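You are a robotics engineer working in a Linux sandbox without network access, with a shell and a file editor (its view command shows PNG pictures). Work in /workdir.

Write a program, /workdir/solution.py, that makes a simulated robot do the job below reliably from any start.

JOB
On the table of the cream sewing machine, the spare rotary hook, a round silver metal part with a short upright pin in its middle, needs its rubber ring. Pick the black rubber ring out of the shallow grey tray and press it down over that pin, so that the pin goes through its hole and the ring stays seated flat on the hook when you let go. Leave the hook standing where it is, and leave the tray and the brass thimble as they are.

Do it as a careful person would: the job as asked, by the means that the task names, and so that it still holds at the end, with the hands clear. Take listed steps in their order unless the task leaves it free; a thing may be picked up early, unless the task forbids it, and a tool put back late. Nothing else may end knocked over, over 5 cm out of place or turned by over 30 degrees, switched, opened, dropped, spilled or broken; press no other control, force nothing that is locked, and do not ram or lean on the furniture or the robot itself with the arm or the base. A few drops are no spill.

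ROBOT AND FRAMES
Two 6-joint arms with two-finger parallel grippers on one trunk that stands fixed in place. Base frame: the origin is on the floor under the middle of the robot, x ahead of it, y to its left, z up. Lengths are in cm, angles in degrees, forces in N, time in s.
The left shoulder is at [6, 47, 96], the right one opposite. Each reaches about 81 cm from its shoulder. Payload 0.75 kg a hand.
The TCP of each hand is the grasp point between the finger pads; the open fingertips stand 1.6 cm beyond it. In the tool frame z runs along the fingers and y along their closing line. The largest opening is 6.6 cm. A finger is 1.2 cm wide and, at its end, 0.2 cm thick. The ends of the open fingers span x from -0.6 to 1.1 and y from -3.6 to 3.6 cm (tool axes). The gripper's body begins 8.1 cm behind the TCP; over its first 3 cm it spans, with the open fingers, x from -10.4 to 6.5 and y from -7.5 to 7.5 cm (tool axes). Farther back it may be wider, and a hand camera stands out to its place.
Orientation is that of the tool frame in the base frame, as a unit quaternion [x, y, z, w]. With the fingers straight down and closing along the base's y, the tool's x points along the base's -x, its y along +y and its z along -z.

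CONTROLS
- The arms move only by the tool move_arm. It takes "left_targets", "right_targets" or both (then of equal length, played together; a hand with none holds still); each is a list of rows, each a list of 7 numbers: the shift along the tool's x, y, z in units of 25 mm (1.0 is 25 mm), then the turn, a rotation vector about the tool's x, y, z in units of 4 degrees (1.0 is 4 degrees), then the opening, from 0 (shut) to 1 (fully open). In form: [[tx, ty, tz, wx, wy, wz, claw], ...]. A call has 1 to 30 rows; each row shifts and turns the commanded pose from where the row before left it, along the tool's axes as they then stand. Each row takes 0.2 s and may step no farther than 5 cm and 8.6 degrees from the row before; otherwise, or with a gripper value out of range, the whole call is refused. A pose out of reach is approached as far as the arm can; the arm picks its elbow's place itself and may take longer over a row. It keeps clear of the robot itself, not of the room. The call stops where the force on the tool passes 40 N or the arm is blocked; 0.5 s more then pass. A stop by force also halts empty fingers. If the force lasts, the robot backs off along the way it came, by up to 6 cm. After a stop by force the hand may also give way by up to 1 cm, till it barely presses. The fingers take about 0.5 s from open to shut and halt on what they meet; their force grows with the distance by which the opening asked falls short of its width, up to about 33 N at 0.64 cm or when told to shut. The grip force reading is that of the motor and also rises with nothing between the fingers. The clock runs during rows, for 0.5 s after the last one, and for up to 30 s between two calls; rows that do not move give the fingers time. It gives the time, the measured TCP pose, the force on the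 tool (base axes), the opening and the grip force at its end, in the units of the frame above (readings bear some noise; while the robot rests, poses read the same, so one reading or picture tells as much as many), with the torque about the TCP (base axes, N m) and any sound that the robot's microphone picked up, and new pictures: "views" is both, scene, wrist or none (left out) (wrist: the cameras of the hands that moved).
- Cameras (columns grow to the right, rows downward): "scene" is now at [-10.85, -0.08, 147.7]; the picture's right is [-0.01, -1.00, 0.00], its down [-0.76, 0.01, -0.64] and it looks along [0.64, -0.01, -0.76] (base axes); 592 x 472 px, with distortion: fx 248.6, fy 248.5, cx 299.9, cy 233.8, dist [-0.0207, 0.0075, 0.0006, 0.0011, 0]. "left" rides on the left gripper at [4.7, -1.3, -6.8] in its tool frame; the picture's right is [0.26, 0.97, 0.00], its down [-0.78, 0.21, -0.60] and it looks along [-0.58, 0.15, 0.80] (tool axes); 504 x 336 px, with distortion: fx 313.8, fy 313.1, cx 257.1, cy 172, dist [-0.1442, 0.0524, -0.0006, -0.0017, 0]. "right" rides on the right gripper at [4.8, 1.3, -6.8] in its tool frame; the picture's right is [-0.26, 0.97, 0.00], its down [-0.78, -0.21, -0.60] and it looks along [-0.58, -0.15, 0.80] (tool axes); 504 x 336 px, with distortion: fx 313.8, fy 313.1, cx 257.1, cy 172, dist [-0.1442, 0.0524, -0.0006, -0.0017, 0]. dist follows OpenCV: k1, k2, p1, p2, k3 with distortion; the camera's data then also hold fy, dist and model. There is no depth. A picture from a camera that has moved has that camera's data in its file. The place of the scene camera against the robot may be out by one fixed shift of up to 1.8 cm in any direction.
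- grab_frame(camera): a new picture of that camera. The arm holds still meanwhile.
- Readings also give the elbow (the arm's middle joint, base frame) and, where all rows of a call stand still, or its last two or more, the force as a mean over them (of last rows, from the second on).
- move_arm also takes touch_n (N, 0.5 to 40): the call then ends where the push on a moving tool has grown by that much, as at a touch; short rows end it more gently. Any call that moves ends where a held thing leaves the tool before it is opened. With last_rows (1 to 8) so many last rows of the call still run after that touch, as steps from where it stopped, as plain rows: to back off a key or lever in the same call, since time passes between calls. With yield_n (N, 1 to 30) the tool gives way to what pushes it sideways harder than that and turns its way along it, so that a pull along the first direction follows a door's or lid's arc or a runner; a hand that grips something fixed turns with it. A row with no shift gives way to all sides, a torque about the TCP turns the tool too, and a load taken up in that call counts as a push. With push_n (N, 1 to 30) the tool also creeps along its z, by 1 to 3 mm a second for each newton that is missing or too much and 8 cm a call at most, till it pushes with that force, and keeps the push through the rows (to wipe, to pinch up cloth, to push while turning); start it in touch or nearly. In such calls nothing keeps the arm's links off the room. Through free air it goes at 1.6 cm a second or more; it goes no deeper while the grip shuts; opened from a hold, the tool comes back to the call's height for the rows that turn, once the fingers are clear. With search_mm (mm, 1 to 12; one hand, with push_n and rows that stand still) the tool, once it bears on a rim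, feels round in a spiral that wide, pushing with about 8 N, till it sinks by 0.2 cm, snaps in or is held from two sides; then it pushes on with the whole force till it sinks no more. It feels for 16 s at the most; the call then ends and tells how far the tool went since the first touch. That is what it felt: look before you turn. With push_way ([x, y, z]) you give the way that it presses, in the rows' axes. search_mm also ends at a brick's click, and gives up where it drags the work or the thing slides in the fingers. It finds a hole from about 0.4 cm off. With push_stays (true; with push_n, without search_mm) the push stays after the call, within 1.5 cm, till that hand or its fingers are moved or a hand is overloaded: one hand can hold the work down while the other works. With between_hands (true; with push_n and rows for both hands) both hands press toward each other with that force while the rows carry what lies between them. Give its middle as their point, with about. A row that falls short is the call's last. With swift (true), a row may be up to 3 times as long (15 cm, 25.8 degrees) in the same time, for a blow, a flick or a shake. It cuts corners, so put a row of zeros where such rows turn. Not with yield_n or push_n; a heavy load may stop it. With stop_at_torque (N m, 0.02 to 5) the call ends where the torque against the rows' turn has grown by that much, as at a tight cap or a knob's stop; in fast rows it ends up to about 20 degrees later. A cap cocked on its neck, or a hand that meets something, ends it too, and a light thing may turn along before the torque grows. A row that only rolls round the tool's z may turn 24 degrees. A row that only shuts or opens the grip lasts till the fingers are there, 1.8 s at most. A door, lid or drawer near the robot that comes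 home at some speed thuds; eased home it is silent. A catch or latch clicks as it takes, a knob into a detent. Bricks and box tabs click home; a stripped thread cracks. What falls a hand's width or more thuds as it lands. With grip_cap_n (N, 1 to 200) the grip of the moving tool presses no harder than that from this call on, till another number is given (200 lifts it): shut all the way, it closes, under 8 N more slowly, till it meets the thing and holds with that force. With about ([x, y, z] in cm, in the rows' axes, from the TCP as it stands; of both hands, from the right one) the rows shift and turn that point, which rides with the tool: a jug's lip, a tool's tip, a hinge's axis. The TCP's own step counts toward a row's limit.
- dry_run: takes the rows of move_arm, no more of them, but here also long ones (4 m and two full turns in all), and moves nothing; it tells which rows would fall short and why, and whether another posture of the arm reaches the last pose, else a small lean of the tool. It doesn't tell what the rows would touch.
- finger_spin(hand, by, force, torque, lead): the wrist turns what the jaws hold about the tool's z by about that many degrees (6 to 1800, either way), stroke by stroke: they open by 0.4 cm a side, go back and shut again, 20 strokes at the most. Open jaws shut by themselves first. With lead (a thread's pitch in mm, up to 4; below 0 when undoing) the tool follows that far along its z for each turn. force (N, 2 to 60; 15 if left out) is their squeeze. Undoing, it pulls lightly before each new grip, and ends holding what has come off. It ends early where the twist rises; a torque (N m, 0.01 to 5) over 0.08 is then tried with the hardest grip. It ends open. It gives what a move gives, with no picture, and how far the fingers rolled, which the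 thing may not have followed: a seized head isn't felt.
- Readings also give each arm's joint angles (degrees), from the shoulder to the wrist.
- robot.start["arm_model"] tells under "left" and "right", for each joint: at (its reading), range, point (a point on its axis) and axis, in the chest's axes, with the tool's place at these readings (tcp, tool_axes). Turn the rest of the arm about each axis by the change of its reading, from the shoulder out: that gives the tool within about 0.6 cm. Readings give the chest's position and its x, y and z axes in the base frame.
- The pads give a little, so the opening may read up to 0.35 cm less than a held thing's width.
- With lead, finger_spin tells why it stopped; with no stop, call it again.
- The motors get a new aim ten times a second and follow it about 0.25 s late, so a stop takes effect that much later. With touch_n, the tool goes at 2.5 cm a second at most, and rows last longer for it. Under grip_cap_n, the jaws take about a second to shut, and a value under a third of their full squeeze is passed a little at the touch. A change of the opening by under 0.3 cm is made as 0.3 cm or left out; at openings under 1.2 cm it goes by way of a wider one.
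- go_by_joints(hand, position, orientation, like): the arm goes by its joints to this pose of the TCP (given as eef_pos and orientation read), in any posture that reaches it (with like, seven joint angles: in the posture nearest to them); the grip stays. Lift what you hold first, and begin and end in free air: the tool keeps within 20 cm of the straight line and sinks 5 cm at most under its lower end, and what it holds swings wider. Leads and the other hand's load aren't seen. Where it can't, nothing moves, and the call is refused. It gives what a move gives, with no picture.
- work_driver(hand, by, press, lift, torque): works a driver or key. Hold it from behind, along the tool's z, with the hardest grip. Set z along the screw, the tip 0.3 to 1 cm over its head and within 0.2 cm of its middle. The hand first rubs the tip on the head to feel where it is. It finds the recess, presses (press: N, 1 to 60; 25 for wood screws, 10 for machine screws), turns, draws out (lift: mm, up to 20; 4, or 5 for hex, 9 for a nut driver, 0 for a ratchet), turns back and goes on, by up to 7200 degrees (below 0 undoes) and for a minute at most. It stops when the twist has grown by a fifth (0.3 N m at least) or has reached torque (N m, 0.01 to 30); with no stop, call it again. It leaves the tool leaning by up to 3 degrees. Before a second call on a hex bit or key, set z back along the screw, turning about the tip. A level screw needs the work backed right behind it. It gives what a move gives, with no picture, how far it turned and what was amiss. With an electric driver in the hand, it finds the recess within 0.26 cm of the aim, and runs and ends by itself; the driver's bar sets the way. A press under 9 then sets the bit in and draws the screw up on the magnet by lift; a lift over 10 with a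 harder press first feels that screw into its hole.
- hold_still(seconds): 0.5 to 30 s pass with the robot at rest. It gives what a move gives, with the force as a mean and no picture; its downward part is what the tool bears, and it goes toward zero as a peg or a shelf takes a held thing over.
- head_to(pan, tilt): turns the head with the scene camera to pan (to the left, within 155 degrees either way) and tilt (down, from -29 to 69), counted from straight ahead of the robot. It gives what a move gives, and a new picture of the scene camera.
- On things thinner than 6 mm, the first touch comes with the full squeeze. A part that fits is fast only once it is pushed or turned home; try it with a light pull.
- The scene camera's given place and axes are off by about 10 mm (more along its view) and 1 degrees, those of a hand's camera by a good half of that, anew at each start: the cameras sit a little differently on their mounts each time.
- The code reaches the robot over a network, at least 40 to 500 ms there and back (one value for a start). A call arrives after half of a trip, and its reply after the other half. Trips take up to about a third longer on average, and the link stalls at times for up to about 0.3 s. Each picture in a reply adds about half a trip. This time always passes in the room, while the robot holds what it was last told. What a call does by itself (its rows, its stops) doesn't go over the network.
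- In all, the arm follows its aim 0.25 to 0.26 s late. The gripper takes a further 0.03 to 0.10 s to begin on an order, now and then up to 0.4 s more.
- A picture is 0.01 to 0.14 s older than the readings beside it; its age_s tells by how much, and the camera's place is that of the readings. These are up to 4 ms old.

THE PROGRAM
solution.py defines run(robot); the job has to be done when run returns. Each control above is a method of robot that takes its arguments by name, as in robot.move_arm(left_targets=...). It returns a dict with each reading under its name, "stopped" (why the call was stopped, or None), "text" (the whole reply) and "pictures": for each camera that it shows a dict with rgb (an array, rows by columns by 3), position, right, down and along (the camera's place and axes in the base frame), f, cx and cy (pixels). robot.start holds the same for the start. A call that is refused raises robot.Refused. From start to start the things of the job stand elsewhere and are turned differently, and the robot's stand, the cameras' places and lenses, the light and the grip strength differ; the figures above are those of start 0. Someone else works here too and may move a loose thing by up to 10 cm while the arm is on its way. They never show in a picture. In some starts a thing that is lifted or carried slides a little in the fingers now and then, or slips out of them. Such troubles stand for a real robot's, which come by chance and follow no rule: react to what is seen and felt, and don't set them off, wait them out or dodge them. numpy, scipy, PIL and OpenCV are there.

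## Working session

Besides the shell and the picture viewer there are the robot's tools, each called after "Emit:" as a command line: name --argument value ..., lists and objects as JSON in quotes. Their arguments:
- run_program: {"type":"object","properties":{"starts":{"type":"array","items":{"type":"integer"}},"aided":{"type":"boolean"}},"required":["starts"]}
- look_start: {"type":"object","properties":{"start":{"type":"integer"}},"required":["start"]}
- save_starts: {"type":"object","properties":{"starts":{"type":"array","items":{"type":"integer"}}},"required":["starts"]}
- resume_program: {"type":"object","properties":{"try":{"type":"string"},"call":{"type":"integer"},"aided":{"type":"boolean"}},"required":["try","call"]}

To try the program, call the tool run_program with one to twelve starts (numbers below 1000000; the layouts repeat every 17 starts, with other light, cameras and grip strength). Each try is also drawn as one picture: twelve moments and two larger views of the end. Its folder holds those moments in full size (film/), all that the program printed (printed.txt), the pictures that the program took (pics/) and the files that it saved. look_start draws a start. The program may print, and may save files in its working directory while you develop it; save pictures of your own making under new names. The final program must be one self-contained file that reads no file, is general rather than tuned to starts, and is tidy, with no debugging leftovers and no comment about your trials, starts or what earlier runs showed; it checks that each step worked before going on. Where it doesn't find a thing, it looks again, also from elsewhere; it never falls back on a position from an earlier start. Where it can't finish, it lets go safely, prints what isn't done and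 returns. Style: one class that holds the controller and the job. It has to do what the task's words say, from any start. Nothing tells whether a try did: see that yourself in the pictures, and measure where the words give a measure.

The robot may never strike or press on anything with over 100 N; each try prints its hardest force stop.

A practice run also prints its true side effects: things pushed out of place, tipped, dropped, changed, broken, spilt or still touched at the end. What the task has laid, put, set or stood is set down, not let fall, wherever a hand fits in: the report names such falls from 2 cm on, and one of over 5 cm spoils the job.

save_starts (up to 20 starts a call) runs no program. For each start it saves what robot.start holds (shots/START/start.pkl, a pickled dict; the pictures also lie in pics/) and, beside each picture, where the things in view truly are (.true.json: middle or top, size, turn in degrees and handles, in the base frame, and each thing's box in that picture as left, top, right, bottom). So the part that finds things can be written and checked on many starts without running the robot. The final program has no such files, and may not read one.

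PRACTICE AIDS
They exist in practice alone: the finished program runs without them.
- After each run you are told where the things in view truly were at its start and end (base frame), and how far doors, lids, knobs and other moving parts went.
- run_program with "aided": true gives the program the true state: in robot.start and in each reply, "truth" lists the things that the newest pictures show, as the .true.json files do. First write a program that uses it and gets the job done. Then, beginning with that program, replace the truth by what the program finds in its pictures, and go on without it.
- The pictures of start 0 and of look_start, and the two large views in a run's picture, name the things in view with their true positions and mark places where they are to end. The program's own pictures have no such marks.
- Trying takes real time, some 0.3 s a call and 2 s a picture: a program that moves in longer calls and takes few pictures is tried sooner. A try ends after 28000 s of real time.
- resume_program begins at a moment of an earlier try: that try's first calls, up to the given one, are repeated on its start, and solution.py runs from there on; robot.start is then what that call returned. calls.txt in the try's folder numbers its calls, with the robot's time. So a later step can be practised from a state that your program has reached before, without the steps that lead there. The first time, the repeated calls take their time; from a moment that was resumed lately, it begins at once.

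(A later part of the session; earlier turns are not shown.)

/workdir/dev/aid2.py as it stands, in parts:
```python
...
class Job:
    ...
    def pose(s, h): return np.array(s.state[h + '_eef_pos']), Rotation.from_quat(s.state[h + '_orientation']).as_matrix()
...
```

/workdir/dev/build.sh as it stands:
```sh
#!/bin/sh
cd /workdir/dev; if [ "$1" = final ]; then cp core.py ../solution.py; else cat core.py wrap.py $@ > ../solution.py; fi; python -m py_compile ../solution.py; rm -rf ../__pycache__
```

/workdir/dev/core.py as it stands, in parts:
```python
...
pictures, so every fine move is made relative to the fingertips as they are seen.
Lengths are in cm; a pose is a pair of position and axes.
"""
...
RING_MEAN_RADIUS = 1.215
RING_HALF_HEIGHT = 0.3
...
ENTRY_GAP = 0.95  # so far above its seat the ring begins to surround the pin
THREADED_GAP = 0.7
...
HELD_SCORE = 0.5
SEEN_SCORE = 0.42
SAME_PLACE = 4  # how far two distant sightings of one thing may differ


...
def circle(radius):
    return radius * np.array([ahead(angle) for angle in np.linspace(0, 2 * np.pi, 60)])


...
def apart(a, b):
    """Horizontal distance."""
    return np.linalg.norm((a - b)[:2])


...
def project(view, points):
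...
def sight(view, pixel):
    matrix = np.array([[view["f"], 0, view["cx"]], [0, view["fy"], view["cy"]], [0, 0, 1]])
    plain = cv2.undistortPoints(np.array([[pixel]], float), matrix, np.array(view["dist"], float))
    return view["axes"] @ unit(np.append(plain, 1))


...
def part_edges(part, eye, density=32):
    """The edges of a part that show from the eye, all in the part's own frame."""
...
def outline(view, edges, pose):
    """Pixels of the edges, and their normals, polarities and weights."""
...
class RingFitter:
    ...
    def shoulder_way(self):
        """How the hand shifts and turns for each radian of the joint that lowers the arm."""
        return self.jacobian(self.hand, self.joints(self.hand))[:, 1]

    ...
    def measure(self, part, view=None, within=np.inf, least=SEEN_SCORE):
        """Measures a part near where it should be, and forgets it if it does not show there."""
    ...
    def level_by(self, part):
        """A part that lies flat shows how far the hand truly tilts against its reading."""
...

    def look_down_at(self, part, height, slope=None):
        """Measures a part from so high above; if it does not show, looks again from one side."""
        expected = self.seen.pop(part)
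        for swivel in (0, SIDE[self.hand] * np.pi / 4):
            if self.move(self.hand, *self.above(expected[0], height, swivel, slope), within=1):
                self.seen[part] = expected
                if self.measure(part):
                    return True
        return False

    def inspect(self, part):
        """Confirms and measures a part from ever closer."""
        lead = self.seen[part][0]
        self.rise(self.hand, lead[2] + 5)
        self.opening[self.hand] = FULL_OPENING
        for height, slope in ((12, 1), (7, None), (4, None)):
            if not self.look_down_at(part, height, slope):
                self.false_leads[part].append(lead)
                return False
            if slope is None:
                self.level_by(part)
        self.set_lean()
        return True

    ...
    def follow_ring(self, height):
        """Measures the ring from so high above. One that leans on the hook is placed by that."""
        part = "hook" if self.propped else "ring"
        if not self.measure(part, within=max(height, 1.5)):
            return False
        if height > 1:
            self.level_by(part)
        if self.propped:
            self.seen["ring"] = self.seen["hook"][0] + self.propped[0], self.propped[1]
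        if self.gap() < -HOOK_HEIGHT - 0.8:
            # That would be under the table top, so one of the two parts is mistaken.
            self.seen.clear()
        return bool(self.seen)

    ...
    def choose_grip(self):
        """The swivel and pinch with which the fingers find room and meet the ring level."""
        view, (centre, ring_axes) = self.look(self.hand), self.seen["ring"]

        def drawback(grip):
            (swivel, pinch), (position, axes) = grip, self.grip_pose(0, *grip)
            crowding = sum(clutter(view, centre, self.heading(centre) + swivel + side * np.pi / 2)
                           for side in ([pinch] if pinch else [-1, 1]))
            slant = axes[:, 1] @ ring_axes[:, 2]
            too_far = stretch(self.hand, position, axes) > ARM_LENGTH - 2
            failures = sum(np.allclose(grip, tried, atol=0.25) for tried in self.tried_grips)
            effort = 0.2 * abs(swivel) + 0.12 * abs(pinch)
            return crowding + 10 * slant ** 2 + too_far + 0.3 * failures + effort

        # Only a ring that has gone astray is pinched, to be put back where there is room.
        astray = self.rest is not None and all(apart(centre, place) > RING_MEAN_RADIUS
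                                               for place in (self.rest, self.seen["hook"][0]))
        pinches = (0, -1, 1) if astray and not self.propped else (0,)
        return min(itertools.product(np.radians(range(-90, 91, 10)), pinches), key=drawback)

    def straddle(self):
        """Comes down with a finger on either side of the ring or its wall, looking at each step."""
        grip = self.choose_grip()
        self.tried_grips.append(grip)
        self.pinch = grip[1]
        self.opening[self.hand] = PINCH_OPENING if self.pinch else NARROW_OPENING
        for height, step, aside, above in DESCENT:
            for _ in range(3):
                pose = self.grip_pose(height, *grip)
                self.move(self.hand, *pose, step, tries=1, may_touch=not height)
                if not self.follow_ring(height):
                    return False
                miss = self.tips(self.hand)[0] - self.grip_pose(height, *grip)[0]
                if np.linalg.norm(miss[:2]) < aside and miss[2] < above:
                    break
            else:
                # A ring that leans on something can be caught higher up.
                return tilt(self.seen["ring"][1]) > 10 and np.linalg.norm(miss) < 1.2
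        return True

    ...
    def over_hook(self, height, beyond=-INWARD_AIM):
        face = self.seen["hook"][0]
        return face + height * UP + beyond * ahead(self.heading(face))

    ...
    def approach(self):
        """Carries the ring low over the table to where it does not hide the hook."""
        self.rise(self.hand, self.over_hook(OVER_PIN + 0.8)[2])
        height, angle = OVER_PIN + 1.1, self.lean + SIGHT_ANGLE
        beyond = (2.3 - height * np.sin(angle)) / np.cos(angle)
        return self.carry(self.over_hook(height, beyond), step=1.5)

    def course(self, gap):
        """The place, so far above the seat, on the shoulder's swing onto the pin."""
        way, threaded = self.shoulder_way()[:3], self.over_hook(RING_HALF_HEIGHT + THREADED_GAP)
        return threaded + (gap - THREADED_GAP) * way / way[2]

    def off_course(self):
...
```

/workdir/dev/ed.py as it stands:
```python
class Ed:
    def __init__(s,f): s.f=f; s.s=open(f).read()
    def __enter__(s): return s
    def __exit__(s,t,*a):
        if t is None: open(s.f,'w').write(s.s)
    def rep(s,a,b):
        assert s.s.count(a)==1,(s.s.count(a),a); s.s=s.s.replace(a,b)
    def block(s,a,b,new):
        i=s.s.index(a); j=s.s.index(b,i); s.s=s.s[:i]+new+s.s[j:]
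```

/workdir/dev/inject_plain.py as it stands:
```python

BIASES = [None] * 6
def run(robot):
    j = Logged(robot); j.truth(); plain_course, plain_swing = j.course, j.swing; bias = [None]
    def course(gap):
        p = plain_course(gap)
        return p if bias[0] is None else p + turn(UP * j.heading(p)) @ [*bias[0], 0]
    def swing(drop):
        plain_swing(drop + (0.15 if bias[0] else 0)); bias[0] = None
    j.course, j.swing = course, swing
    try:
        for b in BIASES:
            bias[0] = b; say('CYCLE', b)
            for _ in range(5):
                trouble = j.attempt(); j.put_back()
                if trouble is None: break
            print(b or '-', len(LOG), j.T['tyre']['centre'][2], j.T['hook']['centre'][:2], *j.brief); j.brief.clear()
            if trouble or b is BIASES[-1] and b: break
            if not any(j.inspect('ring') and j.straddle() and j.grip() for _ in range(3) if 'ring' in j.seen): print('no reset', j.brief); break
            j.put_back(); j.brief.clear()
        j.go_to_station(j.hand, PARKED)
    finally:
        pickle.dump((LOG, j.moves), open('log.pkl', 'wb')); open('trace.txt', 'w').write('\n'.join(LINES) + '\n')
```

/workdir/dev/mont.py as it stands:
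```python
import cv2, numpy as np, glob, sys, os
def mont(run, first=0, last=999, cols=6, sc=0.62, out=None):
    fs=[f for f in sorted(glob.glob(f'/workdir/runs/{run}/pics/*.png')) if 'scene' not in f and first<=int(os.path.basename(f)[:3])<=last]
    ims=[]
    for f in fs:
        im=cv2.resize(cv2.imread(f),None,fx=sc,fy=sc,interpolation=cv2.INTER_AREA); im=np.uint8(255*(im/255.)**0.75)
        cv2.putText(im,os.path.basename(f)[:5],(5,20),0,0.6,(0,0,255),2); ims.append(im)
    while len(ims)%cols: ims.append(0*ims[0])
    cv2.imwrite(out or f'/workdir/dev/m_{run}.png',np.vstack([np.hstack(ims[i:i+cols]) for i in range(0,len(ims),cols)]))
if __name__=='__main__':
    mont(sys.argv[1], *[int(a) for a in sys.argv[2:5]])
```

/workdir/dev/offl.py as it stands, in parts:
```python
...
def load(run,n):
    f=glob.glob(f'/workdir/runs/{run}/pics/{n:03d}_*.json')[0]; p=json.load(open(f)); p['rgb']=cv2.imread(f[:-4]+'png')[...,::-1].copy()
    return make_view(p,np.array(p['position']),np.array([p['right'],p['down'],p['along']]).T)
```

```bash
cd /workdir/dev && python3 - <<'EOF'
import pickle, numpy as np
from core import *
for r in ('044_start221013','044_start407'):
    LOG,_=pickle.load(open(f'/workdir/runs/{r}/log.pkl','rb')); out=[]
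    for e in LOG[:135 if '221' in r else 70]:
        for part in ('hook','ring'):
            f=[x for x in e['fits'] if x[0]==part and x[1] is not None and x[2]]
            if f and (e['tag']!='carry' or part=='hook'):
                s,(p,a)=f[-1][2][0]; out.append('%s%s%.2f(%d,%d)'%(e['tag'][:2],part[0].upper(),s,*np.degrees(a[:2,2]).round()))
        if e['tag']=='check_seat': print(r[-3:],*out); out=[]
    print(*out)
EOF
```

```text
013 inH0.49(4,-1) inH0.59(4,2) inH0.65(1,0) inR0.66(0,1) inR0.87(0,0) inR0.87(1,1) stR0.81(0,1) stR0.81(0,0) stR0.79(1,0) stR0.77(0,0) caH0.77(0,-1) caH0.72(0,0) caH0.78(0,0) caH0.77(0,0) chR0.65(0,0)
013 inR0.62(-5,11) inR0.62(4,1) inR0.67(-1,0) stR0.69(1,-4) stR0.66(1,-2) stR0.68(0,-3) stR0.66(1,-1) stR0.65(2,-1) inR0.67(1,3) inR0.79(-1,3) inR0.81(0,2) stR0.81(0,2) stR0.78(1,0) stR0.79(0,1) stR0.76(0,0) caH0.73(0,0) caH0.73(0,0) chR0.66(0,0)
013 inR0.67(-9,9) inR0.77(-7,10) inR0.70(1,1) stR0.78(-10,-1) stR0.69(1,-5) stR0.68(1,-3) stR0.66(1,-3) stR0.65(1,-3) inR0.69(1,2) inR0.80(0,2) inR0.78(0,1) stR0.75(0,0) stR0.78(1,1) stR0.79(1,0) stR0.75(0,1) caH0.73(0,0) caH0.76(0,1) chR0.71(0,0)
013 inR0.68(-8,8) inR0.73(-8,8) inR0.72(1,1) stR0.73(2,-4) stR0.68(1,-4) stR0.66(1,-2) stR0.64(1,-2) inR0.73(-2,4) inR0.82(0,2) inR0.81(0,2) stR0.80(0,1) stR0.77(0,1) stR0.76(0,1) stR0.75(0,1) caH0.75(0,0) caH0.76(0,1) chR0.63(0,0)
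013 inR0.65(-5,9) inR0.75(-5,11) inR0.65(-6,11) stR0.71(-8,9) stR0.64(0,0) stR0.66(1,0) stR0.61(1,-1) stR0.59(1,-1) stR0.58(1,-1) inR0.69(-1,2) inR0.78(0,1) inR0.78(-1,0) stR0.77(0,0) stR0.77(1,1) stR0.78(0,0) stR0.74(0,1) caH0.74(0,0) caH0.82(0,1) caH0.79(0,0) caH0.77(0,0) chR0.71(0,0)
inR0.68(4,-4) inR0.58(0,0) inR0.48(-1,5) stR0.73(2,-4) stR0.70(0,-3) stR0.62(0,-2) stR0.61(2,-1) stR0.70(1,-2) stR0.64(0,-2) stR0.55(1,-1) inR0.57(-7,7) inR0.68(-7,10) inR0.68(-7,10) stR0.69(-6,10) stR0.63(1,1) stR0.58(0,1) stR0.55(1,2)
407 inH0.58(-2,1) inH0.74(2,3) inH0.71(-1,0) inR0.69(3,-1) inR0.88(1,0) inR0.83(0,0) stR0.87(0,0) stR0.88(0,0) stR0.86(0,0) stR0.84(0,0) caH0.59(-4,-5) caH0.75(-1,0) chR0.80(2,1)
407 inR0.72(-10,-2) inR0.72(0,0) inR0.83(1,1) stR0.81(0,1) stR0.82(1,0) stR0.80(0,0) stR0.77(1,1) inR0.72(-2,0) inR0.87(-1,-1) inR0.86(-1,0) stR0.86(0,0) stR0.87(0,0) stR0.86(0,0) stR0.82(0,1) caH0.29(-3,-5) inH0.62(-2,-2) inH0.68(0,-1) inH0.72(0,0) inR0.70(-1,-1) inR0.88(-1,0) inR0.86(0,0) stR0.86(0,0) stR0.87(0,0) stR0.83(0,1) stR0.83(0,1) stR0.81(1,0) stR0.82(1,1) inR0.69(0,-1) inR0.86(-1,0) inR0.84(0,0) stR0.81(2,-1) stR0.81(1,0) stR0.82(1,0) stR0.77(1,0) caH0.43(0,1) caH0.60(0,-1) caH0.65(0,1) caH0.64(1,1) chR0.80(1,2)
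inR0.72(-5,1) inR0.71(1,1) inR0.76(0,0)
```

```bash
cd /workdir/dev && python3 - <<'EOF'
import pickle, glob, numpy as np, cv2
from core import *
np.set_printoptions(precision=2, suppress=True, linewidth=220)
LOG,_=pickle.load(open('/workdir/runs/044_start407/log.pkl','rb')); ims=[]
for p,e in zip(LOG,LOG[1:]):
    if e['tag']=='carry' and p['tag']=='straddle':
        v=e['view']; im=v['rgb'][...,::-1].copy()
        f=[x for x in e['fits'] if x[0]=='hook'][0]; s,pose=f[2][0]
        raw=im.copy()
        for u in outline(v,part_edges('hook',(v['position']-pose[0])@pose[1]),pose)[0]: cv2.circle(im,np.int32(u).tolist(),0,(0,255,0),-1)
        im=np.vstack([raw[:170,140:340],im[:170,140:340]]); im=cv2.resize(im,None,fx=1.2,fy=1.2); cv2.putText(im,'%.2f'%s,(3,14),0,.5,(0,0,255),1); ims.append(im)
cv2.imwrite('ma.png',np.hstack(ims))
first=[]; later=[]; sh={}
for d in sorted(glob.glob('/workdir/runs/0[2-4]*_*')):
    try: LOG,_=pickle.load(open(d+'/log.pkl','rb'))
    except Exception: continue
    mine=[]
    for p,e in zip(LOG,LOG[1:]):
        fh=[x for x in e['fits'] if x[0]=='hook' and x[2]]
        if e['tag']=='carry' and fh: (mine if p['tag']=='straddle' else later).append(fh[0][2][0][0])
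        fr=[x for x in e['fits'] if x[0]=='ring' and x[2]]
        if e['tag']=='straddle' and p['tag']=='straddle' and fr and 'tyre' in e['T'] and np.allclose(e['T']['tyre']['centre'],p['T']['tyre']['centre'],atol=.11):
            pos=fr[-1][2][0][1][0]; h=e['tips'][0][2]-pos[2]+.3
            sh.setdefault(0 if h<.6 else .8 if h<1.5 else 2,[]).append(np.linalg.norm(pos-fr[-1][1][0]))
    if mine: first.append((round(float(mine[0]),2),d[14:]))
print(len(first),sorted(first)[:10],np.percentile(later,[0,1,5,50]))
for k,v in sh.items(): print(k,len(v),np.percentile(v,[50,90,98,99.5,100]))
EOF
```

```text
63 [(0.05, '030_start15'), (0.27, '030_start8'), (0.59, '043_start404'), (0.59, '044_start407'), (0.66, '031_start131'), (0.7, '023_start123'), (0.71, '023_start122'), (0.71, '030_start10'), (0.71, '030_start13'), (0.71, '040_start302')] [0.35 0.6  0.69 0.77]
2 309 [0.1  0.24 0.44 0.64 0.77]
0.8 392 [0.06 0.14 0.25 0.67 1.15]
0 458 [0.05 0.11 0.2  0.76 2.  ]
```

View /workdir/dev/ma.png

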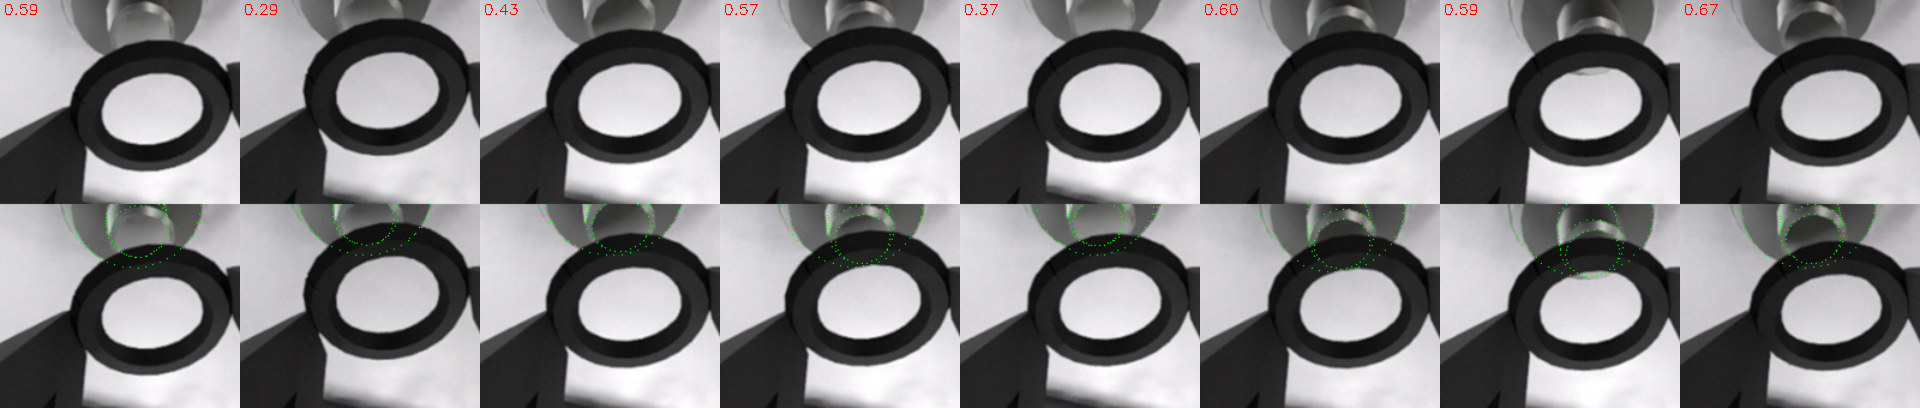

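```bash
cd /workdir/dev && python3 - <<'EOF'
import json, glob, numpy as np, pickle
from core import *
np.set_printoptions(precision=1, suppress=True, linewidth=220)
D={}
for f in glob.glob('/workdir/runs/*/pics/000_right.json')+glob.glob('/workdir/shots/*/pics/000_right.json'):
    j=json.load(open(f)); D[f.split('/')[3].split('start')[-1]]=(j['f'],j['cy'],np.degrees(np.arctan(j['cy']/j['f'])))
a=np.array(list(D.values())); print(len(a),np.percentile(a,[0,5,50,95,100],axis=0).T,D['407'])
M={}
for d in sorted(glob.glob('/workdir/runs/0[2-4]*_*')):
    try: LOG,_=pickle.load(open(d+'/log.pkl','rb'))
    except Exception: continue
    for e in LOG:
        if e['tag']=='carry':
            v=e['view']; u=project(v,e['tips'][0]); M[d.split('start')[-1]]=np.degrees(np.arccos(sight(v,u)@sight(v,(u[0],0)))); break
print(len(M),[(k,round(float(x),1)) for k,x in sorted(M.items(),key=lambda x:x[1])[:8]],np.percentile(list(M.values()),[25,50,75,100]))
EOF
```

```text
101 [[313.8 313.8 313.8 313.8 313.8]
 [172.  172.  172.  172.  172. ]
 [ 28.7  28.7  28.7  28.7  28.7]] (313.8, 172.0, np.float64(28.72802075963435))
45 [('407', 15.3), ('130', 17.4), ('8', 17.7), ('131', 17.8), ('306', 18.0), ('3', 18.2), ('10', 18.7), ('409', 19.0)] [19.5 21.3 22.6 26.4]
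```

```bash
cd /workdir/dev && python3 - <<'EOF'
from ed import Ed
with Ed('core.py') as e:
    e.rep('''        way, threaded = self.shoulder_way()[:3], self.over_hook(RING_HALF_HEIGHT + THREADED_GAP)
        return threaded + (gap - THREADED_GAP) * way / way[2]
''','''        way, crossing = self.shoulder_way()[:3], (ENTRY_GAP + THREADED_GAP) / 2
        return self.over_hook(RING_HALF_HEIGHT + crossing) + (gap - crossing) * way / way[2]
''')
    e.rep("beyond = (2.3 - height","beyond = (1.7 - height")
    e.rep('"""Carries the ring low over the table to where it does not hide the hook."""','"""Carries the ring low over the table to where the hook shows past its edge."""')
    e.rep("within=max(height, 1.5)","within=max(height, 0.8)")
    e.rep('''        astray = self.rest is not None and all(apart(centre, place) > RING_MEAN_RADIUS
                                               for place in (self.rest, self.seen["hook"][0]))
        pinches = (0, -1, 1) if astray and not self.propped else (0,)
''','''        astray = self.rest is not None and apart(centre, self.rest) > RING_MEAN_RADIUS
        on_hook = self.propped or apart(centre, self.seen["hook"][0]) < 2.4
        pinches = (0, -1, 1) if astray and not on_hook else (0,)
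''')
EOF
awk 'length>100{print FILENAME": "FNR}' core.py; sed -i 's/^BIASES = .*/BIASES = [None] * 4/' inject_plain.py; ./build.sh inject_plain.py; cp core.py core_v027.py
```

```text
(no output)
```

Emit:
run_program --starts '[407,221013,406,404]' --aided true

```text
start 407: the program ran to its end; ended at 445 s after 245 calls; force stops 0; side effects: none; picture: runs/045_start407/film.png
truly, at the start (base frame, cm): new winder tyre middle [54.0, -5.2, 73.7], turned -90.0 degrees; new rotary hook middle [39.5, -11.5, 74.4], turned 114.0 degrees; new thimble middle [47.0, -21.2, 74.0], turned -90.0 degrees; label tray middle [54.0, -5.2, 73.5], turned 0.0 degrees; coverstitch machine foot lifter middle [69.9, -1.3, 92.2], turned to 70.0 degrees (shut 0.0, open 70.0); coverstitch machine needle bar middle [72.0, -10.0, 88.6], slid to 0.0 (shut 0.0, open 2.4); coverstitch machine presser foot middle [72.0, -8.5, 86.3], slid to 1.2 (shut 0.0, open 1.2)
truly, at the end (base frame, cm): new winder tyre middle [54.0, -5.2, 73.7], turned -84.0 degrees; new rotary hook middle [39.8, -11.6, 74.4], turned 114.0 degrees; new thimble middle [47.0, -21.2, 74.0], turned -90.0 degrees; label tray middle [53.9, -5.2, 73.5], turned 0.0 degrees
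truly, parts that move: coverstitch machine foot lifter turns from 0 (shut) to 70 (open) degrees: 70 at the start, 70 to 70 on the way, 70 at the end; coverstitch machine needle bar slides from 0 (shut) to 24 (open) mm: 0 at the start, 0 to 0 on the way, 0 at the end; coverstitch machine presser foot slides from 0 (shut) to 12 (open) mm: 12 at the start, 12 to 12 on the way, 12 at the end; coverstitch machine first tension knob turns from 0 (shut) to 180 (open) degrees: 90 at the start, 90 to 90 on the way, 90 at the end; coverstitch machine looper cover turns from 0 (shut) to 85 (open) degrees: 0 at the start, 0 to 0 on the way, 0 at the end; coverstitch machine feed dog slides from -6 (shut) to 6 (open) mm: 0 at the start, 0 to 0 on the way, 0 at the end
- 20 74.9 [39.6, -11.4] c c c e0.8 e0.5 s0.0 [None]
- 43 74.9 [39.6, -11.4] c c c e1.0 e0.5 s0.0 [None]
- 66 74.9 [39.6, -11.4] c c c e1.0 e0.5 s-0.0 [None]
- 89 74.9 [39.7, -11.5] c c c e1.0 e0.6 s0.0 [None]

start 221013: the program ran to its end; ended at 473 s after 255 calls; force stops 0; side effects: none; picture: runs/045_start221013/film.png
truly, at the start (base frame, cm): new winder tyre middle [54.0, 2.2, 73.7], turned -90.0 degrees; new rotary hook middle [36.0, -7.4, 74.4], turned -24.0 degrees; new thimble middle [47.0, -13.8, 74.0], turned -90.0 degrees; label tray middle [54.0, 2.2, 73.5], turned 0.0 degrees; coverstitch machine foot lifter middle [69.9, -6.3, 92.2], turned to 70.0 degrees (shut 0.0, open 70.0); coverstitch machine needle bar middle [72.0, -15.0, 88.6], slid to 0.0 (shut 0.0, open 2.4); coverstitch machine presser foot middle [72.0, -13.5, 86.3], slid to 1.2 (shut 0.0, open 1.2)
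truly, at the end (base frame, cm): new winder tyre middle [53.9, 1.9, 73.7], turned -147.0 degrees; new rotary hook middle [36.3, -7.3, 74.4], turned -24.0 degrees; new thimble middle [47.0, -13.8, 74.0], turned -90.0 degrees
truly, parts that move: coverstitch machine foot lifter turns from 0 (shut) to 70 (open) degrees: 70 at the start, 70 to 70 on the way, 70 at the end; coverstitch machine needle bar slides from 0 (shut) to 24 (open) mm: 0 at the start, 0 to 0 on the way, 0 at the end; coverstitch machine presser foot slides from 0 (shut) to 12 (open) mm: 12 at the start, 12 to 12 on the way, 12 at the end; coverstitch machine first tension knob turns from 0 (shut) to 180 (open) degrees: 90 at the start, 90 to 90 on the way, 90 at the end; coverstitch machine looper cover turns from 0 (shut) to 85 (open) degrees: 0 at the start, 0 to 0 on the way, 0 at the end; coverstitch machine feed dog slides from -6 (shut) to 6 (open) mm: 0 at the start, 0 to 0 on the way, 0 at the end
- 23 74.9 [36.0, -7.5] c c c c e1.2 e0.5 s0.3 [None]
- 46 74.9 [36.3, -7.3] c c c e0.9 e0.5 s-0.1 [None]
- 69 74.9 [36.3, -7.3] c c c e1.0 e0.7 s LOST:carry:ring [None]
- 94 74.9 [36.3, -7.2] c c c c c e1.0 e0.4 s LOST:carry:ring [None]

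start 406: the program ran to its end; ended at 483 s after 264 calls; force stops 0; side effects: none; picture: runs/045_start406/film.png
truly, at the start (base frame, cm): new winder tyre middle [44.0, 13.8, 73.7], turned -90.0 degrees; new rotary hook middle [30.4, 4.1, 74.4], turned 80.0 degrees; label tray middle [44.0, 13.8, 73.5], turned 0.0 degrees; new thimble middle [37.0, -2.2, 74.0], turned -90.0 degrees; coverstitch machine foot lifter middle [59.9, -1.3, 92.2], turned to 70.0 degrees (shut 0.0, open 70.0); coverstitch machine presser foot middle [62.0, -8.5, 86.3], slid to 1.2 (shut 0.0, open 1.2)
truly, at the end (base frame, cm): new winder tyre middle [44.1, 13.8, 73.7], turned -105.0 degrees; new rotary hook middle [30.0, 5.0, 74.4], turned 82.0 degrees; label tray middle [44.0, 13.8, 73.5], turned 0.0 degrees; new thimble middle [37.0, -2.2, 74.0], turned -90.0 degrees; coverstitch machine presser foot middle [62.0, -8.5, 86.3], slid to 1.2 (shut 0.0, open 1.2); coverstitch machine feed dog middle [62.0, -9.9, 81.6], slid to 0.0 (shut -0.6, open 0.6); coverstitch machine foot lifter middle [59.9, -1.3, 92.2], turned to 70.0 degrees (shut 0.0, open 70.0)
truly, parts that move: coverstitch machine foot lifter turns from 0 (shut) to 70 (open) degrees: 70 at the start, 70 to 70 on the way, 70 at the end; coverstitch machine presser foot slides from 0 (shut) to 12 (open) mm: 12 at the start, 12 to 12 on the way, 12 at the end; coverstitch machine needle bar slides from 0 (shut) to 24 (open) mm: 0 at the start, 0 to 0 on the way, 0 at the end; coverstitch machine feed dog slides from -6 (shut) to 6 (open) mm: 0 at the start, 0 to 0 on the way, 0 at the end; coverstitch machine looper cover turns from 0 (shut) to 85 (open) degrees: 0 at the start, 0 to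 0 on the way, 0 at the end
- 20 74.9 [30.4, 4.3] c c e1.0 e0.5 s0.1 [None]
- 43 74.9 [30.3, 4.5] c c c e1.2 e0.6/T11 s0.2/T12 [None]
- 76 74.9 [29.9, 4.8] c c c e1.0 e1.0 e0.8/T11 c/T13 c/T12 e0.9/T11 c/T11 c/T13 c/T12 e1.1/T12 e0.6/T11 s0.4/T22 [None]
- 99 74.9 [29.9, 4.9] c c c e1.0 e0.6/T5 s0.2/T6 [None]

start 404: the program ran to its end; ended at 511 s after 268 calls; force stops 0; side effects: none; picture: runs/045_start404/film.png
truly, at the start (base frame, cm): new winder tyre middle [54.0, 2.2, 73.7], turned -90.0 degrees; new rotary hook middle [36.0, -7.4, 74.4], turned -24.0 degrees; label tray middle [54.0, 2.2, 73.5], turned 0.0 degrees; new thimble middle [47.0, -13.8, 74.0], turned -90.0 degrees; coverstitch machine foot lifter middle [69.9, -6.3, 92.2], turned to 70.0 degrees (shut 0.0, open 70.0); coverstitch machine needle bar middle [72.0, -15.0, 88.6], slid to 0.0 (shut 0.0, open 2.4); coverstitch machine presser foot middle [72.0, -13.5, 86.3], slid to 1.2 (shut 0.0, open 1.2); coverstitch machine feed dog middle [72.0, -14.9, 81.6], slid to 0.0 (shut -0.6, open 0.6)
truly, at the end (base frame, cm): new winder tyre middle [54.1, 1.8, 73.7], turned -168.0 degrees; new rotary hook middle [36.0, -7.3, 74.4], turned -24.0 degrees; new thimble middle [47.0, -13.8, 74.0], turned -90.0 degrees
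truly, parts that move: coverstitch machine foot lifter turns from 0 (shut) to 70 (open) degrees: 70 at the start, 70 to 70 on the way, 70 at the end; coverstitch machine needle bar slides from 0 (shut) to 24 (open) mm: 0 at the start, 0 to 0 on the way, 0 at the end; coverstitch machine presser foot slides from 0 (shut) to 12 (open) mm: 12 at the start, 12 to 12 on the way, 12 at the end; coverstitch machine feed dog slides from -6 (shut) to 6 (open) mm: 0 at the start, 0 to 0 on the way, 0 at the end
- 33 74.9 [36.1, -7.5] LOST:inspect:hook LOST:inspect:hook [hook not made out from close by] LOST:inspect:hook c c c e0.8 e0.9 e0.5 s LOST:carry:ring [None]
- 55 74.9 [36.0, -7.7] c c e1.0 e0.3 s-0.0 [None]
- 78 74.9 [36.1, -7.5] c c c e1.2 e0.4 s LOST:carry:ring [None]
- 100 74.9 [36.2, -7.3] c c e0.9 e0.3 s0.1 [None]
```

```bash
cd /workdir/dev && head -42 ../runs/045_start404/trace.txt | sed 's/ lag \[[^]]*\].*//; s/| ring.*//' | cut -c1-120; python3 -c "
from mont import mont
mont('045_start404',1,34,5,0.7,'ma.png')"
```

```text
CYCLE None
3.6 l survey.go_to_station [31.37 24.31 96.  ] err [ 0.1   0.06 -0.  ]
     hook 0.44 (other 0.34) [53.38  3.8  73.01] [0.2 8.3]
     ring 0.64 (other 0.35) [53.67  3.57 72.72] [4.2 4.4]
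10.2 r survey.go_to_station [ 31.42 -24.27  95.9 ] err [ 0.16 -0.02 -0.1 ]
     hook 0.56 (other 0.47) [36.9  -7.97 74.2 ] [-1.6  1.4]
     ring 0.71 (other 0.37) [54.14  1.92 74.27] [-3.6  2.2]
15.3 l survey.go_to_station [22.87 17.48 96.15] err [-0.13 -0.07  0.15]
     hook 0.46 (other 0.43) [36.29 -6.82 72.51] [0.3 5.4]
     ring 0.71 (other 0.26) [52.33  5.64 71.51] [3.8 1.1]
20.1 r choose_hand.go_to_station [ 28.34 -31.9   97.97] err [-0.05  0.01 -0.03]
23.6 l inspect.look_down_at [29.5   5.39 86.7 ] err [0.15 0.04 0.1 ]
     hook 0.41 (other 0.24) [36.74 -5.16 73.81] [ 3.5 -1.1]
28.1 l inspect.look_down_at [23.81 -1.76 86.44] err [ 0.13  0.1  -0.16]
     hook 0.41 (other 0.29) [36.69 -4.1  72.16] [2.  0.8]
ATTEMPT the hook could not be made out from close by left 28.95038535036524
33.0 l survey.go_to_station [28.25 31.6  97.89] err [-0.14 -0.3  -0.11]
35.0 l survey.go_to_station [31.33 24.38 96.38] err [0.06 0.13 0.38]
     hook 0.45 (other 0.38) [53.6   3.46 72.62] [-0.1  7.1]
     ring 0.68 (other 0.26) [53.15  3.85 73.24] [4.3 3.8]
39.7 r survey.go_to_station [ 31.2  -24.23  96.13] err [-0.06  0.02  0.13]
     hook 0.53 (other 0.49) [36.94 -7.89 74.15] [-2.9  0.9]
     ring 0.69 (other 0.40) [53.99  1.81 74.47] [-2.6  2.2]
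44.8 l survey.go_to_station [23.08 17.63 95.97] err [ 0.08  0.08 -0.03]
     hook 0.45 (other 0.40) [51.93  5.86 72.04] [1.  4.6]
     ring 0.70 (other 0.20) [52.38  5.64 71.62] [4.6 2. ]
50.1 r survey.go_to_station [ 23.11 -17.49  95.97] err [ 0.11  0.06 -0.03]
     hook 0.56 (other 0.22) [37.67 -6.52 74.62] [-9.4 -2. ]
     ring 0.68 (other 0.44) [54.8   3.42 75.31] [-4.5 -0.1]
56.2 l survey.go_to_station [35.27 33.8  98.03] err [ 0.04 -0.18  0.03]
     hook 0.41 (other 0.34) [68.78 25.83 76.99] [-6.2  0.4]
     ring 0.20 (other 0.00) [59.07 29.25 74.22] [ 5.3 -0.1]
62.2 r survey.go_to_station [ 35.02 -33.81  97.98] err [-0.21  0.17 -0.02]
     hook 0.45 (other 0.42) [ 45.68 -55.95  70.48] [ 2.7 11. ]
     ring 0.35 (other 0.30) [ 68.25 -33.67  79.2 ] [0.3 3.2]
67.8 l survey.go_to_station [22.07 27.93 93.92] err [-0.    0.08 -0.08]
     hook 0.46 (other 0.35) [33.2   1.36 80.04] [1.2 6. ]
     ring 0.66 (other 0.35) [53.52  5.66 72.17] [1.8 2. ]
73.3 r survey.go_to_station [ 22.06 -27.92  93.94] err [-0.01 -0.07 -0.06]
     hook 0.45 (other 0.35) [36.67 -7.13 74.8 ] [-4.2  2.5]
     ring 0.42 (other 0.34) [56.39  5.4  72.64] [-1.4  3.6]
78.2 r choose_hand.go_to_station [ 28.4  -31.79  97.92] err [ 0.02  0.11 -0.08]
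```

View /workdir/dev/ma.png

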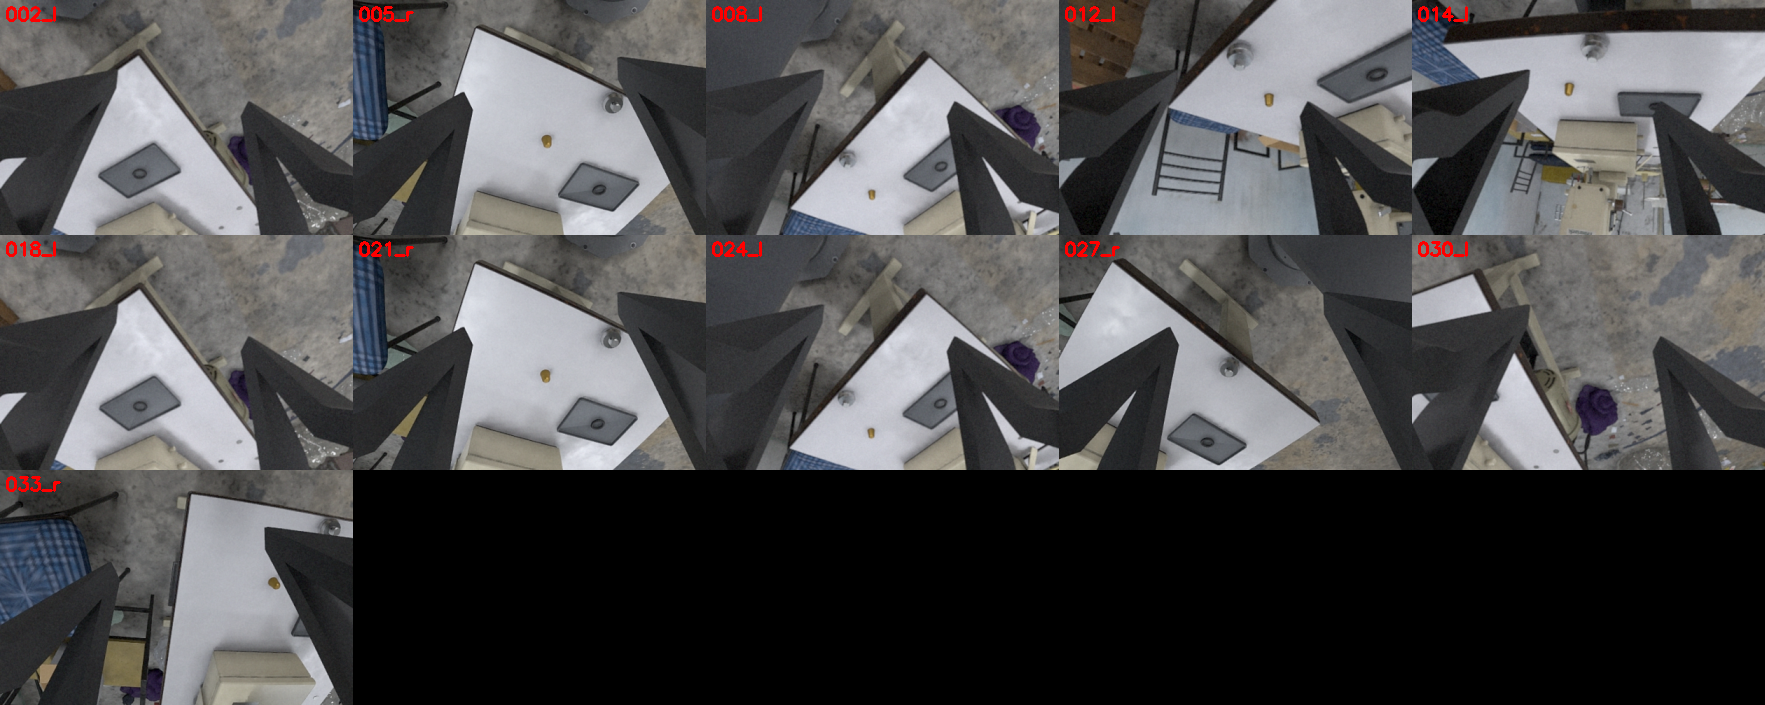

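```bash
cd /workdir/dev && python3 - <<'EOF'
import pickle, glob, numpy as np
from core import *
np.set_printoptions(precision=2, suppress=True, linewidth=220)
S={}; O={}
for d in sorted(glob.glob('/workdir/runs/0[2-4]*_*')):
    if d[14:17] in('030','031'): continue
    try: LOG,_=pickle.load(open(d+'/log.pkl','rb'))
    except Exception: continue
    for e in LOG:
        if e['tag']=='straddle': break
        if e['tag']=='inspect' and e['fits'] and e['fits'][-1][2]:
            part,_,f=e['fits'][-1]; h=e['tips'][0][2]-f[0][1][0][2]; h=12 if h>9.5 else 7 if h>5.5 else 4
            k=d.split('start')[-1]; S.setdefault((part,h),{}).setdefault(k,[]).append(float(f[0][0]))
            v=e['view']; O.setdefault((part,h),[]).append(max([0]+[s for s,p in f if np.linalg.norm(project(v,p[0])-project(v,f[0][1][0]))>25]))
for k in sorted(S): print(k,len(S[k]),[(round(a,2),b) for a,b in sorted((min(v),n) for n,v in S[k].items())[:6]],'median %.2f'%np.median([min(v) for v in S[k].values()]),'false',np.percentile(O[k],[50,95,100]))
EOF
```

```text
('hook', 4) 38 [(0.55, '404'), (0.57, '401'), (0.59, '302'), (0.6, '114'), (0.63, '115'), (0.64, '47')] median 0.77 false [0.17 0.36 0.37]
('hook', 7) 38 [(0.51, '129'), (0.51, '404'), (0.52, '47'), (0.55, '302'), (0.56, '115'), (0.57, '221013')] median 0.75 false [0.16 0.28 0.35]
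('hook', 12) 38 [(0.31, '115'), (0.37, '129'), (0.37, '119'), (0.4, '404'), (0.49, '221013'), (0.49, '47')] median 0.59 false [0.   0.33 0.38]
('ring', 4) 38 [(0.63, '404'), (0.68, '221013'), (0.7, '409'), (0.75, '114'), (0.76, '28'), (0.76, '303')] median 0.85 false [0.08 0.19 0.34]
('ring', 7) 38 [(0.66, '404'), (0.69, '409'), (0.71, '221013'), (0.76, '303'), (0.77, '129'), (0.77, '114')] median 0.86 false [0.08 0.15 0.2 ]
('ring', 12) 38 [(0.64, '221013'), (0.66, '404'), (0.67, '119'), (0.68, '64'), (0.68, '303'), (0.69, '407')] median 0.76 false [0.14 0.24 0.38]
```

```bash
cd /workdir/dev && python3 - <<'EOF'
from ed import Ed
with Ed('core.py') as e:
    e.rep('''    def look_down_at(self, part, height, slope=None):
        """Measures a part from so high above; if it does not show, looks again from one side."""
        expected = self.seen.pop(part)
''','''    def look_down_at(self, part, height, distant=False):
        """Measures a part from so high above; if it does not show, looks again from one side."""
        expected = self.seen.pop(part)
        slope, least = (1, FAINT_SCORE) if distant else (None, SEEN_SCORE)
''')
    e.rep("                if self.measure(part):\n","                if self.measure(part, least=least):\n")
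    e.rep('''        for height, slope in ((12, 1), (7, None), (4, None)):
            if not self.look_down_at(part, height, slope):
''','''        for height, distant in ((12, True), (7, False), (4, False)):
            if not self.look_down_at(part, height, distant):
''')
    e.rep("            if slope is None:\n                self.level_by(part)","            if not distant:\n                self.level_by(part)")
    e.rep("SEEN_SCORE = 0.42\n","SEEN_SCORE = 0.42\nFAINT_SCORE = 0.3\n")
EOF
awk 'length>100{print FILENAME": "FNR}' core.py; python3 -m pyflakes core.py 2>&1 | head; ./build.sh final; cp core.py core_v028.py; wc -l ../solution.py; sed -n '/def look_down_at/,/# The job/p;/def attempt/,$p' core.py
```

```text
python3.13: No module named pyflakes
973 ../solution.py
    def look_down_at(self, part, height, distant=False):
        """Measures a part from so high above; if it does not show, looks again from one side."""
        expected = self.seen.pop(part)
        slope, least = (1, FAINT_SCORE) if distant else (None, SEEN_SCORE)
        for swivel in (0, SIDE[self.hand] * np.pi / 4):
            if self.move(self.hand, *self.above(expected[0], height, swivel, slope), within=1):
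                self.seen[part] = expected
                if self.measure(part, least=least):
                    return True
        return False

    def inspect(self, part):
        """Confirms and measures a part from ever closer."""
        lead = self.seen[part][0]
        self.rise(self.hand, lead[2] + 5)
        self.opening[self.hand] = FULL_OPENING
        for height, distant in ((12, True), (7, False), (4, False)):
            if not self.look_down_at(part, height, distant):
                self.false_leads[part].append(lead)
                return False
            if not distant:
                self.level_by(part)
        self.set_lean()
        return True

    def look_round_hook(self):
        """Looks from several sides for a ring that has fallen on, against or beside the hook."""
        face, views = self.seen["hook"][0], []
        self.rise(self.hand, face[2] + 5)
        self.opening[self.hand] = FULL_OPENING
        for swivel in np.radians((-40, 40, 0)):
            if self.move(self.hand, *self.above(face, 5, swivel), within=1):
                view = self.look(self.hand)
                for score, (place, _) in sightings(view, "hook", self.seen["hook"])[:1]:
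                    if score > SEEN_SCORE:
                        views.append(dict(view, position=view["position"] - place))
        if len(views) > 1:
            score, (offset, axes) = ring_by_hook(views)
            if score > SEEN_SCORE:
                self.seen["ring"] = face + offset, axes
                if self.askew():
                    # Taking it a little far out keeps the pads off the hook.
                    self.propped = offset * [1.13, 1.13, 1], axes

    def find_ring(self):
        """Makes the ring out from close by: where a lead points, or else at the hook."""
        if "ring" in self.seen:
            clear = self.rest is None or apart(self.seen["ring"][0], self.seen["hook"][0]) > 5
            if clear and self.inspect("ring"):
                return True
        self.look_round_hook()
        return self.propped is not None or ("ring" in self.seen and self.inspect("ring"))

    def follow_ring(self, height):
        """Measures the ring from so high above. One that leans on the hook is placed by that."""
        part = "hook" if self.propped else "ring"
        if not self.measure(part, within=max(height, 0.8)):
            return False
        if height > 1:
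            self.level_by(part)
        if self.propped:
            self.seen["ring"] = self.seen["hook"][0] + self.propped[0], self.propped[1]
        if self.gap() < -HOOK_HEIGHT - 0.8:
            # That would be under the table top, so one of the two parts is mistaken.
            self.seen.clear()
        return bool(self.seen)

    # The job
    def attempt(self):
        """Goes through the job once. Gives None when it is done, else what went wrong."""
        hook_measured_by = self.hand if "hook" in self.seen else None
        self.survey()
        if "hook" not in self.seen:
            return "the hook could not be found"
        self.choose_hand()
        if self.hand != hook_measured_by and not self.inspect("hook"):
            return "the hook could not be made out from close by"
        if not self.find_ring():
            return "the ring could not be found"
        if not (self.straddle() and self.grip()):
            return "the ring could not be gripped"
        if self.pinch or self.askew():
            return "the ring could not be gripped squarely"
        if not self.on_seat() and not (self.approach() and self.thread()):
            return "the ring could not be brought over the pin"
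        self.press()
        self.let_go()
        return None if self.check_seat() else "the ring is not seen to lie flat on the hook"

    def run(self, attempts=8):
        for _ in range(attempts):
            trouble = self.attempt()
            self.put_back()
            if trouble is None:
                break
        if self.hand:
            self.go_to_station(self.hand, PARKED)
        print(f"Not done: {trouble}." if trouble else "The ring is seated on the hook.")
        if not trouble and apart(self.seen["hook"][0], self.stand) > 3:
            print("The hook no longer stands where it stood.")


def run(robot):
    RingFitter(robot).run()
```

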